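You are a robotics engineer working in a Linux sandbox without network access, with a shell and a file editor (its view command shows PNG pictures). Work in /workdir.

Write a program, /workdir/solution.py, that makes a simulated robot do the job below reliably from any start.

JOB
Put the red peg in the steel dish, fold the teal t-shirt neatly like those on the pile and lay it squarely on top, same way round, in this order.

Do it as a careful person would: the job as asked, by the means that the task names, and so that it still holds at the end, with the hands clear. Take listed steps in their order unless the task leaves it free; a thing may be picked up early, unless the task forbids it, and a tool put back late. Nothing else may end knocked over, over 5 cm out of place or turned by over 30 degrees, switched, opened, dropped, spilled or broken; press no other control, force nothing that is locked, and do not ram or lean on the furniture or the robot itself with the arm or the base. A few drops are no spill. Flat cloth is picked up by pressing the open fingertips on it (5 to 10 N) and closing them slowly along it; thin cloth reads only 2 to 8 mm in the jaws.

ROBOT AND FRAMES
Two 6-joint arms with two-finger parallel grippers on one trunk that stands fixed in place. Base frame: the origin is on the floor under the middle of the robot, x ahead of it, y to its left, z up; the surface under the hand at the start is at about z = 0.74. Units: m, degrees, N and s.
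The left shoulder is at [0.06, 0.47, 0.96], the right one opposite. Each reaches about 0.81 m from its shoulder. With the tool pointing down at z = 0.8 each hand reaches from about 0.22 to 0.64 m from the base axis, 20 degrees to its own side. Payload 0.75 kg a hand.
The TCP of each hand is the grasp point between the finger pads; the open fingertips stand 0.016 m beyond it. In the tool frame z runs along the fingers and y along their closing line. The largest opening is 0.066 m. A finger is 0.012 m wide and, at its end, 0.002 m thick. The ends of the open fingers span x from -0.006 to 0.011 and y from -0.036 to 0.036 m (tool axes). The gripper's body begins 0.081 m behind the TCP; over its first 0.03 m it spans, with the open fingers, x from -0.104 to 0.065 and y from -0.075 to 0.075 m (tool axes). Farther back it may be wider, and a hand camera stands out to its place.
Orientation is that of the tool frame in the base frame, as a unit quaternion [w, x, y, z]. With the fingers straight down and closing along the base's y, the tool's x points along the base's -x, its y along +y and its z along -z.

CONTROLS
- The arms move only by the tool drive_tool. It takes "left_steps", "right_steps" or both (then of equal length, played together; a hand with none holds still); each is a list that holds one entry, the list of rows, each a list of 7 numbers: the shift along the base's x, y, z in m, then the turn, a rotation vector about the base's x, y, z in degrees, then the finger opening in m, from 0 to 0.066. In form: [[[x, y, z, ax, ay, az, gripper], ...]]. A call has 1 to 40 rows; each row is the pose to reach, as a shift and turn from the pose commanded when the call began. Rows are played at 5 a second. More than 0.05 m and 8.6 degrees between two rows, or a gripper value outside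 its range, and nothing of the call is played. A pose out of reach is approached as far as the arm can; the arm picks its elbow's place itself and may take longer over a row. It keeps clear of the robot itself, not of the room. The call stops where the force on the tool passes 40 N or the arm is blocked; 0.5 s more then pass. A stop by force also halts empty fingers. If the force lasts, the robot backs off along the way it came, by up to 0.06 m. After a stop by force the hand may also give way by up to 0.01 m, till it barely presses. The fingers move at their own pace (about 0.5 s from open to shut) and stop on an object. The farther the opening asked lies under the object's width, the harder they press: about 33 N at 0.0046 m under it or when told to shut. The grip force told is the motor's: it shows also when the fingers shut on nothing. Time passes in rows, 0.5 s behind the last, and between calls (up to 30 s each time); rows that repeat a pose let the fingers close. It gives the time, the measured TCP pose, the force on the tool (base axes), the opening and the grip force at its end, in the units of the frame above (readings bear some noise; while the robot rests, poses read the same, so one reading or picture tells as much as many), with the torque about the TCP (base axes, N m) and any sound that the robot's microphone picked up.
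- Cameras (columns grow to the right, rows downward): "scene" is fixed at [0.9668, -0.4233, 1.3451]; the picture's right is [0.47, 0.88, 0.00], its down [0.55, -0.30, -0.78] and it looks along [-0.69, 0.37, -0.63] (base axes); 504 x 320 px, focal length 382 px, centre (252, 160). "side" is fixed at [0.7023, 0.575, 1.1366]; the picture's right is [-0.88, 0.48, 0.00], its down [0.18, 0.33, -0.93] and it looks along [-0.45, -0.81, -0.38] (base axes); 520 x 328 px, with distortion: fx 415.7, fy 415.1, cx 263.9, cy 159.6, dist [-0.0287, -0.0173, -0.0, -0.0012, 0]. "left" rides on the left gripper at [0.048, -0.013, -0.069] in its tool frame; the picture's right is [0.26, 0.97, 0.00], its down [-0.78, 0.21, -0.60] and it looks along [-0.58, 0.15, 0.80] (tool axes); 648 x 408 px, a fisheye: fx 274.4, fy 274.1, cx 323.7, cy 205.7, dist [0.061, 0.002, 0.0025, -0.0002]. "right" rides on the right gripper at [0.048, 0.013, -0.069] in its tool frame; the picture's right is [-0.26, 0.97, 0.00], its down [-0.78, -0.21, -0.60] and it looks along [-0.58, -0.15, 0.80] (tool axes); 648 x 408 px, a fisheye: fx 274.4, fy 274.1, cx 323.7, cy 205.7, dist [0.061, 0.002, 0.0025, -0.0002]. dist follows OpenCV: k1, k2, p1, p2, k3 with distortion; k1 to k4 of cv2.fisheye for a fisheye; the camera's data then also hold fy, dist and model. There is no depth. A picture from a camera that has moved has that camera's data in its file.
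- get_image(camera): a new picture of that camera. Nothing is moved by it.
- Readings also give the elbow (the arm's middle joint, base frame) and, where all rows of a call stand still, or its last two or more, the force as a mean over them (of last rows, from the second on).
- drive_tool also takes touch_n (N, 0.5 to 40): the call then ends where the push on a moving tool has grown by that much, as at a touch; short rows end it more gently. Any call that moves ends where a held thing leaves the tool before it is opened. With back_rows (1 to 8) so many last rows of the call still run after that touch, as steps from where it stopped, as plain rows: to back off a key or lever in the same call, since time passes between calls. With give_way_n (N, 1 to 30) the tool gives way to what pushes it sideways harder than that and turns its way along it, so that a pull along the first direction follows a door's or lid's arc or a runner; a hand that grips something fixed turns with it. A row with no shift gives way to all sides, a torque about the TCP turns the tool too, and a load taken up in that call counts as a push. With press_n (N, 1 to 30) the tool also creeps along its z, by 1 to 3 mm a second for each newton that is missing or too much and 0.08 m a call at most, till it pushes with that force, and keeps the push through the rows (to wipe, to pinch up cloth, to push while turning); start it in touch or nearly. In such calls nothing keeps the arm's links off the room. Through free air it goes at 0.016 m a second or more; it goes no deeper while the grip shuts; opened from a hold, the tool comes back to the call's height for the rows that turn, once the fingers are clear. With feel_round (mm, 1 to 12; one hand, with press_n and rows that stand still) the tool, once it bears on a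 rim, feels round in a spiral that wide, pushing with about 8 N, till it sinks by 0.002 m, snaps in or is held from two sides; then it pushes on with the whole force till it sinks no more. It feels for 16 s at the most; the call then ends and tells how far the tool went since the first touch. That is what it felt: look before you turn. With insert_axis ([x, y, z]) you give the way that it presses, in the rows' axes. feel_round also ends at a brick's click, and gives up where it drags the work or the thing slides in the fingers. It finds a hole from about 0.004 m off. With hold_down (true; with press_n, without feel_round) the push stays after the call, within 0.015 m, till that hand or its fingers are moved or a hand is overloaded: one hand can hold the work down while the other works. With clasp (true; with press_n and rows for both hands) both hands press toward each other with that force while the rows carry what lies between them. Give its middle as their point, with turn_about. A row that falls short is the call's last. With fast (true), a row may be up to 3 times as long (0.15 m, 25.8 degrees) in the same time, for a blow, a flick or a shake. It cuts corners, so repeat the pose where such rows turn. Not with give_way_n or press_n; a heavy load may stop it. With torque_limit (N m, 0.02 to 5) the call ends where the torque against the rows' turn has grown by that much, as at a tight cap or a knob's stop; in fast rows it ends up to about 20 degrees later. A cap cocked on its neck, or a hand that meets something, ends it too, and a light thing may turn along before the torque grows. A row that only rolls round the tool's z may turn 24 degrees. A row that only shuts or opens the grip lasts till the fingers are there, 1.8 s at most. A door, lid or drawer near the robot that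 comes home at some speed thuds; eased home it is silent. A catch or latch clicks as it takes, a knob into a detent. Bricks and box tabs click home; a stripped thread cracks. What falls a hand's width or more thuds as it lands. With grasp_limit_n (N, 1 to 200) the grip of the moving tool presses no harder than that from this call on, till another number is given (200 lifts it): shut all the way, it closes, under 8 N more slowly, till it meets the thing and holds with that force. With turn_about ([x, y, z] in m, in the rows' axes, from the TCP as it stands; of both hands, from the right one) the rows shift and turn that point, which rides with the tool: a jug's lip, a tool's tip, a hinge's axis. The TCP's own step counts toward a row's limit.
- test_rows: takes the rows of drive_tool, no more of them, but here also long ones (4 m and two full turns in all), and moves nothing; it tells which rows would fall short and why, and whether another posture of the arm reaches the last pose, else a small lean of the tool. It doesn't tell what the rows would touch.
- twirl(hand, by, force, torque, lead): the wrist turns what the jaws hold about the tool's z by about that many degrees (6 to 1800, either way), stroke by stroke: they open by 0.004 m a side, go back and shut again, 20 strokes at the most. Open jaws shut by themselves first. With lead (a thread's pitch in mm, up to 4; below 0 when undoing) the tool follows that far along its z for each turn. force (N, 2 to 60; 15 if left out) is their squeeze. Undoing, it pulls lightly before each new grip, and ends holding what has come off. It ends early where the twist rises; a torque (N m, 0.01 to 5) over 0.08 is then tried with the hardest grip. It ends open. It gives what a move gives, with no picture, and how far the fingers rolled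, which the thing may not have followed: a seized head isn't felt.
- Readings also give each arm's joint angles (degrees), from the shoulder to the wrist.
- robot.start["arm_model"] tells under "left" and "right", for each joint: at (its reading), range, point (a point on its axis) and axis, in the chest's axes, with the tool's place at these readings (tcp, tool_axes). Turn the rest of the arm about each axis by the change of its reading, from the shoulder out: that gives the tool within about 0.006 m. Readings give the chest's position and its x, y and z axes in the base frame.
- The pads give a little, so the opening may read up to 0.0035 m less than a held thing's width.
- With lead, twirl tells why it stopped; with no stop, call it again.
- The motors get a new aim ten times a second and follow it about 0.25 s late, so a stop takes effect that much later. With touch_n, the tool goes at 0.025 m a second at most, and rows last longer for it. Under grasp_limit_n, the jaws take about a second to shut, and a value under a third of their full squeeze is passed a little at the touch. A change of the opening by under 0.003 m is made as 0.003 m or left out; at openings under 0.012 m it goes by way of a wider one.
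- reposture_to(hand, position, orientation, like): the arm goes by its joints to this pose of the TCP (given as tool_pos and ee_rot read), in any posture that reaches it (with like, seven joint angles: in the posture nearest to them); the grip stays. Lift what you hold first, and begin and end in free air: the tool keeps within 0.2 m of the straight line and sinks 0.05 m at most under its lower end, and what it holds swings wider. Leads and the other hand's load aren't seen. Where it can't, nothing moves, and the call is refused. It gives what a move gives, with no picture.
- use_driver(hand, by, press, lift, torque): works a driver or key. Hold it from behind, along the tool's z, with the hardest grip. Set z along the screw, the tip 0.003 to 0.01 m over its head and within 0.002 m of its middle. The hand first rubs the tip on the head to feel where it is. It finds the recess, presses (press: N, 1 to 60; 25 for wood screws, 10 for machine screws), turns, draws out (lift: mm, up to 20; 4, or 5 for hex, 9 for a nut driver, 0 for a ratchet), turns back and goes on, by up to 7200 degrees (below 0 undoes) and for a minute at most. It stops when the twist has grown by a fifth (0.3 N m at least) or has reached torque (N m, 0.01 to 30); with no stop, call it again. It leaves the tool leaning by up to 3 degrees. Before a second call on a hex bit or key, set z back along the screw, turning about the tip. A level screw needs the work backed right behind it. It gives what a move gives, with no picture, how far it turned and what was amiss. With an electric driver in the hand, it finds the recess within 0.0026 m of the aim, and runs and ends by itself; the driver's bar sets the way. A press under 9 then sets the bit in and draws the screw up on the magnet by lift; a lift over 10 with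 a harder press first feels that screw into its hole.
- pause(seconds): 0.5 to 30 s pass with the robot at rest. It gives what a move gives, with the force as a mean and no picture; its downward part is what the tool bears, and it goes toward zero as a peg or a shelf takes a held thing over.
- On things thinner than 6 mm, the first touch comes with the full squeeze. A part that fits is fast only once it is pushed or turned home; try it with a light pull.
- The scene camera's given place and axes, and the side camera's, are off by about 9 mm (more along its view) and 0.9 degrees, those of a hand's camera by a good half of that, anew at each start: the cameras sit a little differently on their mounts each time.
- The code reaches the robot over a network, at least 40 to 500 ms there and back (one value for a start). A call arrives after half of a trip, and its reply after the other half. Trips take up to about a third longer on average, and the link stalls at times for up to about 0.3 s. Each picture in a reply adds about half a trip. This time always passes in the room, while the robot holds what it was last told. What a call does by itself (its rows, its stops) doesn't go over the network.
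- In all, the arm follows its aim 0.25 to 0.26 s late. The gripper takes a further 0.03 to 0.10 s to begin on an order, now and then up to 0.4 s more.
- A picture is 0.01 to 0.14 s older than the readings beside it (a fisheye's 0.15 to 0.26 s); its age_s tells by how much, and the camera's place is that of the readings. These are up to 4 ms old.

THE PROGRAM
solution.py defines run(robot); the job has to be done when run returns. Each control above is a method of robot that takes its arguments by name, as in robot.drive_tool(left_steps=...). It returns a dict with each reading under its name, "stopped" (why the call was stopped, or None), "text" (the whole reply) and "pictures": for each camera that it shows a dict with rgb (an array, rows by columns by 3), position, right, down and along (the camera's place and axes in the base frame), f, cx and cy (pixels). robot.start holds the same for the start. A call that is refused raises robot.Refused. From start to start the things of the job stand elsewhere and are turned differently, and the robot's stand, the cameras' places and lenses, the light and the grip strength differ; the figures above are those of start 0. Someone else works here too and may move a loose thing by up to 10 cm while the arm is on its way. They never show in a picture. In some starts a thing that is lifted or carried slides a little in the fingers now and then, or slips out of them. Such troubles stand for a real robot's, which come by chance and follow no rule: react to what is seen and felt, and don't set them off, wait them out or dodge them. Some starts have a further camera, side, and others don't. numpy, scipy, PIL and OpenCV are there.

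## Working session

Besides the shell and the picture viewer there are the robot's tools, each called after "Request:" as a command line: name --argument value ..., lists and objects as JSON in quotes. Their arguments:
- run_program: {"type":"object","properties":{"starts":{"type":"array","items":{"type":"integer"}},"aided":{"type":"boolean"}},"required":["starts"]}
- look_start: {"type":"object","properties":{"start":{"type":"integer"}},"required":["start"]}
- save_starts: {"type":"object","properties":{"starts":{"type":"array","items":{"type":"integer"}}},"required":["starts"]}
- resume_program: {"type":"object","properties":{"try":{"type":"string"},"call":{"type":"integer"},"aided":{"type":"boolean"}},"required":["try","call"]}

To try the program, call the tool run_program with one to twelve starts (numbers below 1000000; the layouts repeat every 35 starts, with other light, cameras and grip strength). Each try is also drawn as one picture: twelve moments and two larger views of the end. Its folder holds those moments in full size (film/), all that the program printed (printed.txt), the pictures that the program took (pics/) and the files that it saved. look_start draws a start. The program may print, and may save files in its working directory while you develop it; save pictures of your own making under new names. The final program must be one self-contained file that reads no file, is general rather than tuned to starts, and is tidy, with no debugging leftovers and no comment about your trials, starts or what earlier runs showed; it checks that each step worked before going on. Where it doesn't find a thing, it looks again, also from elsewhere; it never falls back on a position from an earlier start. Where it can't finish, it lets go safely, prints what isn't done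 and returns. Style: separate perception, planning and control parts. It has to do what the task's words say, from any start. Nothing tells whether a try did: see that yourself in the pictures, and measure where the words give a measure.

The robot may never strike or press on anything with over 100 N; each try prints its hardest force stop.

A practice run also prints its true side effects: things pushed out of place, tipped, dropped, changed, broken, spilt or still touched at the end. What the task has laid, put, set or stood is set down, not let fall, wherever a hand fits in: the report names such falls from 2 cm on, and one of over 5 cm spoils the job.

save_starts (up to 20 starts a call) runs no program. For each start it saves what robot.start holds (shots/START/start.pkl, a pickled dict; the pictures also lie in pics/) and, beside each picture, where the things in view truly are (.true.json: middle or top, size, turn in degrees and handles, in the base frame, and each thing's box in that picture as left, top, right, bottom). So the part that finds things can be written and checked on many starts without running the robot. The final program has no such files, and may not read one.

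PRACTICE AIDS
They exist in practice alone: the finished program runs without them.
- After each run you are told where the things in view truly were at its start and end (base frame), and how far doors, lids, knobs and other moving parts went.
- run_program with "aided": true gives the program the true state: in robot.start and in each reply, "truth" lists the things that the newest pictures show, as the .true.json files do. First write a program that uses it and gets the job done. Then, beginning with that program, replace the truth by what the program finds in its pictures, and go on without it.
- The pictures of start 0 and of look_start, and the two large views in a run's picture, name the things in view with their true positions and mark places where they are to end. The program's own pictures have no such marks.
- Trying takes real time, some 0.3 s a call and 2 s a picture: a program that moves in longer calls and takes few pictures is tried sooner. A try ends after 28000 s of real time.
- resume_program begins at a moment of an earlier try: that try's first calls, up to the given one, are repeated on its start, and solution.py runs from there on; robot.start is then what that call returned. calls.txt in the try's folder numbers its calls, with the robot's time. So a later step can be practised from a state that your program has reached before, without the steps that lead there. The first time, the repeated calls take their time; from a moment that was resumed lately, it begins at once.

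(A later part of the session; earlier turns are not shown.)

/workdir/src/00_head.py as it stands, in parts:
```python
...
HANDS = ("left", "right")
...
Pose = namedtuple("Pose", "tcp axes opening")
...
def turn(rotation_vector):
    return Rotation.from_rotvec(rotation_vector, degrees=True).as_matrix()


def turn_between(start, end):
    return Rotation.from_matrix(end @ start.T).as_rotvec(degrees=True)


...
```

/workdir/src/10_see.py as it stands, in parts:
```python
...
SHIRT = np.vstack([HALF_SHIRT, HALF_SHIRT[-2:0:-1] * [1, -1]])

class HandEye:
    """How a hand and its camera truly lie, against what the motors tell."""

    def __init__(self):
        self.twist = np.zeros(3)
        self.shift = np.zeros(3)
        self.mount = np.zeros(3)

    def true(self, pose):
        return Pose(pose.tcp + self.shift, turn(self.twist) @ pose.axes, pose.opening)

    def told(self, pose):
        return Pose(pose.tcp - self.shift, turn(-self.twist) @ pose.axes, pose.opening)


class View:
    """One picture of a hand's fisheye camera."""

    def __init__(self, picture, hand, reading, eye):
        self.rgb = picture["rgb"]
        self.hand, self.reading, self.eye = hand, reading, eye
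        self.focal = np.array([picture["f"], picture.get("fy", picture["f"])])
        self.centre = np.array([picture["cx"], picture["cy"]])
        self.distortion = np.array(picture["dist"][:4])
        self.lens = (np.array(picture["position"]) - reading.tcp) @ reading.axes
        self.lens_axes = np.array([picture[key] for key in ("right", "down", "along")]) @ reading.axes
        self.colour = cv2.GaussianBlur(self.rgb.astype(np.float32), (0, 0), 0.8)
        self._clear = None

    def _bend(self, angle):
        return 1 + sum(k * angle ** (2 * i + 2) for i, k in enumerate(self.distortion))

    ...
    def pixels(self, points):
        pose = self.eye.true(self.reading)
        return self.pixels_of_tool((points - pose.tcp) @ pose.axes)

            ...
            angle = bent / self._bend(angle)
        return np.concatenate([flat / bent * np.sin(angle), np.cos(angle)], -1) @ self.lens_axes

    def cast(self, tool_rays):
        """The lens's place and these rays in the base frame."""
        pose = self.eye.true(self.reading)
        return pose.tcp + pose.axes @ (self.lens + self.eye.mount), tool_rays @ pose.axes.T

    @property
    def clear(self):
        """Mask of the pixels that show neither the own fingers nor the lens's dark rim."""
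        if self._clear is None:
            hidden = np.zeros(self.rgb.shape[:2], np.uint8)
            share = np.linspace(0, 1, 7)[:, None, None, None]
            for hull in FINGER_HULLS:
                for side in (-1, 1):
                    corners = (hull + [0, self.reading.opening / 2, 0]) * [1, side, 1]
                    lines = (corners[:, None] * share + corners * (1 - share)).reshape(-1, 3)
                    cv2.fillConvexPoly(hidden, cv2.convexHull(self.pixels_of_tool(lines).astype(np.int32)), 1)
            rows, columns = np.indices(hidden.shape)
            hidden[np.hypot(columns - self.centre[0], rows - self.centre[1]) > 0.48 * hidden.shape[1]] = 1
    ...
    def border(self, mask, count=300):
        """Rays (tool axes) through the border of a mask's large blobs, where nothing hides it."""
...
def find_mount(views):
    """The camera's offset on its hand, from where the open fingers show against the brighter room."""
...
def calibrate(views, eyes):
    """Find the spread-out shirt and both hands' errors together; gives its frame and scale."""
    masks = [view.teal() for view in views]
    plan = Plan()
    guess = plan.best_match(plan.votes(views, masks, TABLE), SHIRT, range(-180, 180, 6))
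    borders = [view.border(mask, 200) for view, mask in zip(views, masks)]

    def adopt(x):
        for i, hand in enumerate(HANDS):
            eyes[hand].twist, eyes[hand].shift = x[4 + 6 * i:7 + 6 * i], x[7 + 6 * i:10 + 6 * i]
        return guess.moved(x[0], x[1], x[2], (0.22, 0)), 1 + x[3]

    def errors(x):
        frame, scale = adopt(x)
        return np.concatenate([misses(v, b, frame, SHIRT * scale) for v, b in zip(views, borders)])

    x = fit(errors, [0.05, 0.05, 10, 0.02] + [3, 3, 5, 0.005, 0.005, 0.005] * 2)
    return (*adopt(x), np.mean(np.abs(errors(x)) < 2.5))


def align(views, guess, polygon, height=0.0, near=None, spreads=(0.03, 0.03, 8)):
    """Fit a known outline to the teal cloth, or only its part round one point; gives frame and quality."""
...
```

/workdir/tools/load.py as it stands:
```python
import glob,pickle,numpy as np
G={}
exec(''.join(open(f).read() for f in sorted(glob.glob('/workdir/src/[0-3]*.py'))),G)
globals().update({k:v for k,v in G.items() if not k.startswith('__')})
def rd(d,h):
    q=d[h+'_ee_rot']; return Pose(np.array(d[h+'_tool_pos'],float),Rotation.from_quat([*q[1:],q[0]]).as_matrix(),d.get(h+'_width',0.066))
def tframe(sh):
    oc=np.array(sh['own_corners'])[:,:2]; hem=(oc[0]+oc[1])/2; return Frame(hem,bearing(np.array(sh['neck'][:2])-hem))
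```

```bash
cd /workdir; python3 - <<'E'
s=open('src/00_head.py').read()
s+='''class Chain:
    """An arm's kinematics, from the model that the robot gives."""

    JOINTS = [0, 1, 3, 4, 5, 6]

    def __init__(self, start, hand):
        model, chest = start["arm_model"][hand], np.array(start["chest position"])
        self.zero, self.limits, self.points, self.axes = (
            np.array(model[key], float)[self.JOINTS] for key in ("at", "range", "point", "axis"))
        self.points += chest
        self.axes /= np.linalg.norm(self.axes, axis=1, keepdims=True)
        self.tcp = np.array(model["tcp"]) + chest
        self.tool = Rotation.from_matrix(np.array(model["tool_axes"]).T).as_matrix()

    def forward(self, joints):
        """The TCP, the tool's axes and their change (m and rad) for a radian of each joint."""
        rotation, shift, axes, points = np.eye(3), np.zeros(3), [], []
        for axis, point, step in zip(self.axes, self.points, turn(self.axes * (joints - self.zero)[:, None])):
            axes.append(rotation @ axis)
            points.append(rotation @ point + shift)
            shift = shift + rotation @ (point - step @ point)
            rotation = rotation @ step
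        tcp = rotation @ self.tcp + shift
        return tcp, rotation @ self.tool, np.vstack([np.cross(axes, tcp - np.array(points)).T, np.array(axes).T])

    def inverse(self, pose, joints):
        """Joint angles near the given ones for a pose, and by how far they miss it."""
        weight = np.repeat([1.0, 0.2], 3)
        for _ in range(60):
            tcp, axes, jacobian = self.forward(joints)
            miss = np.r_[pose.tcp - tcp, np.radians(turn_between(axes, pose.axes))] * weight
            if np.linalg.norm(miss) < 1e-4:
                break
            jacobian = jacobian * weight[:, None]
            step = np.degrees(np.linalg.solve(jacobian.T @ jacobian + 1e-4 * np.eye(6), jacobian.T @ miss))
            joints = np.clip(joints + step * min(1, 15 / np.abs(step).max()), *self.limits.T)
        return joints, np.linalg.norm(miss)


def nudged(pose, change):
    """A pose changed by a shift (m) and a turn (rad)."""
    return Pose(pose.tcp + change[:3], turn(np.degrees(change[3:])) @ pose.axes, pose.opening)


'''
open('src/00_head.py','w').write(s)
s=open('src/10_see.py').read()
a=s.index('class HandEye'); b=s.index('class View')
s=s[:a]+'''class HandEye:
    """How a hand and its camera truly lie, against what the motors tell."""

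    # Likely sizes of the joints' offsets and of their sag (degrees), and of the arm's own shift (m).
    SPREADS = [1, 1, 1, 2.5, 2, 2.5] + [0.7, 0.7, 0.7, 1.0] + [0.006] * 3

    def __init__(self):
        self.values = np.zeros(len(self.SPREADS))
        self.mount = np.zeros(3)

    def error(self, jacobian):
        offsets = self.values[:6] + np.r_[0, self.values[6:10], 0] * jacobian[2] / 0.4
        return jacobian @ np.radians(offsets) + np.r_[self.values[10:], 0, 0, 0]


'''+s[b:]
s=s.replace('''    def __init__(self, picture, hand, reading, eye):
        self.rgb = picture["rgb"]
        self.hand, self.reading, self.eye = hand, reading, eye
''','''    def __init__(self, picture, reading, jacobian, eye):
        self.rgb = picture["rgb"]
        self.reading, self.jacobian, self.eye = reading, jacobian, eye
''')
s=s.replace("pose = self.eye.true(self.reading)","pose = self.pose")
s=s.replace('''    def _bend(self''','''    @property
    def pose(self):
        return nudged(self.reading, self.eye.error(self.jacobian))

    def _bend(self''')
s=s.replace('''        for i, hand in enumerate(HANDS):
            eyes[hand].twist, eyes[hand].shift = x[4 + 6 * i:7 + 6 * i], x[7 + 6 * i:10 + 6 * i]
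''','''        for eye, values in zip(eyes, np.split(x[4:], len(eyes))):
            eye.values = values
''').replace("[0.05, 0.05, 10, 0.02] + [3, 3, 5, 0.005, 0.005, 0.005] * 2","[0.05, 0.05, 10, 0.01] + HandEye.SPREADS * len(eyes)").replace("view.border(mask, 200)","view.border(mask, 120)")
open('src/10_see.py','w').write(s)
E
cat > tools/t_cal.py <<'E'
import sys,time; sys.path.insert(0,'tools')
from load import *; from montage import montage
np.set_printoptions(precision=1,suppress=True,linewidth=200)
for s in (1,2,4,9):
  log,st=pickle.load(open(f'runs/004_start{s}/log.pkl','rb')); K={h:Chain(st,h) for h in HANDS}
  T=tframe([t for t in st['truth'] if t['name']=='teal t-shirt'][0])
  for sub in (range(17),(0,1,2,6,8,10,11,13,16)):
    eyes={h:HandEye() for h in HANDS}
    V=[View(d['pic'],rd(d,d['hand']),K[d['hand']].forward(np.array(d[d['hand']+'_joint angles'])[Chain.JOINTS])[2],eyes[d['hand']]) for d in log if 'pic' in d][:17]
    for e in eyes.values(): e.mount=find_mount([v for v in V if v.eye is e and v.reading.opening>0.06][:3])
    t=time.time(); F,sc,q=calibrate([V[i] for i in sub],list(eyes.values()))
    print(s,'err',(F(.22,0)-T(.22,0))*1000,round(F.angle-T.angle,1),'scale %.3f q %.2f t %.1f'%(sc,q,time.time()-t),[(e.values[:10],e.values[10:]*1000) for e in eyes.values()])
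    print('   per view',' '.join('%s'%np.r_[(lambda f:np.r_[(f(.22,0)-F(.22,0))*1000,f.angle-F.angle])(align([v],F,SHIRT*sc)[0])].round().astype(int) for v in V))
    print('   dz',np.array([(v.pose.tcp-v.reading.tcp)[2]*1000 for v in V]).round())
E
python3 tools/t_cal.py
```

```text
1 err [-2.2 -0.3] -0.1 scale 1.010 q 0.89 t 2.7 [(array([ 0.5, -0.5,  0.7, -1.5, -2.5,  0.6, -0.2, -0.6,  0.5, -2.1]), array([-0.2,  1.6,  6.6])), (array([ 0.6, -0.8,  0. , -1.5,  0.8,  0. , -0. , -0.2,  0.3, -1. ]), array([ 0. , -1.6, -2.3]))]
   per view [-2  0  0] [0 0 0] [-4 -2 -1] [ 1 -3  0] [ 1 -2  0] [0 0 0] [0 0 0] [0 0 0] [-3 -1  0] [3 2 1] [0 0 0] [-1  0  0] [ 0 -1  0] [1 0 0] [-1 -1  0] [1 0 0] [0 0 0]
   dz [3. 4. 3. 3. 4. 4. 4. 4. 2. 2. 3. 3. 3. 3. 5. 3. 1.]
1 err [-1.4  2. ] 0.0 scale 1.012 q 0.92 t 1.6 [(array([ 0.2, -0.9,  0.9, -1.6, -2.5,  1. , -0.3, -0.5,  0.2, -0.8]), array([0.6, 1.6, 4.4])), (array([ 0.6, -0.4, -0.3, -1.5,  0.8,  0. , -0.2,  0.1,  0.3, -0.3]), array([-0.7, -1.7,  1.9]))]
   per view [0 1 1] [ 2 -1  0] [-1 -1  0] [ 3 -2  1] [ 3 -4  1] [ 3 -4  1] [1 0 0] [3 1 1] [-1  0  0] [5 3 1] [1 0 0] [0 0 0] [-1 -2  0] [0 0 0] [-3 -3  0] [0 0 0] [0 0 0]
   dz [2. 3. 2. 3. 4. 5. 3. 3. 1. 1. 5. 4. 4. 4. 5. 4. 2.]
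2 err [-6.  -5.8] -0.4 scale 1.008 q 0.92 t 2.8 [(array([-0.4, -0.6, -0.4,  3.1,  1.2,  3.4, -0.4, -0.1, -0.1, -0.4]), array([0.7, 1.2, 1.5])), (array([ 0.1, -1. ,  0.6, -1.9,  1.7,  0.1,  0.1, -0.6, -0.2, -0. ]), array([-0.5, -1. , -3.4]))]
   per view [ 1 -1  0] [2 0 0] [-2 -1  0] [0 0 0] [0 2 1] [0 0 1] [ 0 -1  0] [0 1 0] [ 1 -1 -1] [1 1 0] [0 1 0] [1 0 0] [0 0 0] [-1  0  0] [-1 -2  0] [0 0 0] [ 0 -1  0]
   dz [ 5.  3.  5.  5.  2. -1.  5.  5.  7.  5. -0. -0.  1. -1.  2.  1. -4.]
2 err [-3.6 -5.2] -0.3 scale 1.007 q 0.91 t 1.6 [(array([-0.6, -0.5, -0.6,  3.2,  1.4,  3.6, -0.5,  0.1, -0.3, -0.1]), array([1.1, 1.6, 1.4])), (array([-0. , -0. ,  0.4, -2. ,  1.8,  0.1,  0.3,  0. , -0.1,  0.2]), array([-0.9, -1.3, -0.5]))]
   per view [ 0 -1  0] [2 0 0] [-1  0  0] [-1  2  1] [-2  2  1] [-1 -1  1] [1 0 0] [0 2 1] [ 0 -1 -1] [3 2 0] [-1  0  0] [1 0 0] [-1 -1  0] [-1  0  0] [-2 -3  0] [-1 -3  0] [ 0 -1  0]
   dz [ 5.  3.  5.  4.  1. -2.  4.  4.  6.  6. -0. -0.  1. -1.  2.  0. -3.]
4 err [-7.9  2.3] 0.2 scale 1.010 q 0.86 t 3.1 [(array([-1.1, -0.2,  0.3,  2.9,  0.9,  1.6,  0. , -0.5,  0.1, -1.7]), array([1.6, 3.1, 7. ])), (array([-0.4, -1.3, -0.5,  1.8,  1.9, -0. , -0.1, -0.6, -0.3,  0.3]), array([-1.3, -3.1, -5.9]))]
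   per view [1 2 0] [ 2 -3  0] [-7 -2  0] [ 1 -5  0] [0 0 0] [0 1 1] [0 0 0] [0 1 1] [-1 -1 -1] [2 0 1] [-1  1  0] [2 0 0] [ 1 -1  0] [3 0 0] [-1  5  1] [0 0 1] [-2 -2  1]
   dz [ 5.  3.  5.  5.  1. -1.  6.  5.  6.  4.  3.  2.  4.  2.  2.  4.  4.]
4 err [-6.9  2.8] 0.1 scale 1.011 q 0.87 t 1.6 [(array([-1.1, -0.3,  0.4,  2.9,  0.6,  1.9, -0.5, -0.2, -0. , -0.3]), array([1.9, 4.6, 9.1])), (array([-0.2, -0.3,  0.3,  1.6,  1.1,  0.1,  0.1,  0.3,  0.4,  0.2]), array([-1.6, -4.6, -1.9]))]
   per view [2 2 1] [ 4 -4  1] [-4 -1  0] [ 0 -5  1] [-1 -3  1] [-5 -2  2] [0 1 0] [1 2 1] [-1  0  0] [8 0 1] [-2  0  0] [0 0 0] [-3 -1  0] [0 0 0] [-4  3  2] [-10  -5   1] [-1 -2  0]
   dz [ 4.  2.  6.  4. -0. -4.  5.  5.  5.  6.  1.  1.  2.  1.  1.  1.  4.]
9 err [-4.3 -2.1] -0.0 scale 1.004 q 0.85 t 3.0 [(array([ 0. , -1. ,  0.1,  0.7, -0.2,  0.5, -0.5, -0.5,  0. , -1.5]), array([ 0.9, -2.5,  4.3])), (array([ 0.5, -0.5,  0.5, -1.9,  0.2, -1.1,  0.4, -1.3, -1.1, -1.6]), array([-0.8,  2.6, -1.7]))]
   per view [-1  0  0] [ 3 -1  0] [-7 -3 -1] [ 0 -4  0] [1 0 0] [0 1 1] [0 0 0] [0 2 0] [-4  0 -1] [1 1 1] [-1  0  0] [-2  0  0] [ 4 -3 -1] [ 3 -1  0] [0 4 1] [0 0 0] [0 3 0]
   dz [ 5.  4.  5.  5.  3.  1.  6.  6.  4.  5. -1. -0.  1. -0.  2.  0. -4.]
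9 err [-2.2 -2.5] -0.2 scale 1.008 q 0.85 t 1.9 [(array([ 0.1, -0.1, -0.2,  0.5, -0.2,  1.2, -0.4,  0.2, -0.7, -0.1]), array([ 0.9, -0.5,  7. ])), (array([ 0.6, -0.8,  1.2, -2.4, -0.8, -0.8, -0.2, -1. , -0.5, -0.7]), array([-0.9,  0.6,  9.1]))]
   per view [1 2 1] [ 6 -2  1] [-5 -1  0] [ 0 -3  1] [ 4 -4  1] [ 1 -5  2] [0 1 0] [0 4 1] [-2  0  0] [7 4 2] [-2  0  0] [-1  0  0] [ 8 -4 -1] [1 0 0] [-8  3  1] [-1  3  1] [0 1 0]
   dz [ 6.  6.  7.  5.  5.  3.  6.  6.  6.  8.  3.  3.  4.  3.  4.  5. -1.]
```

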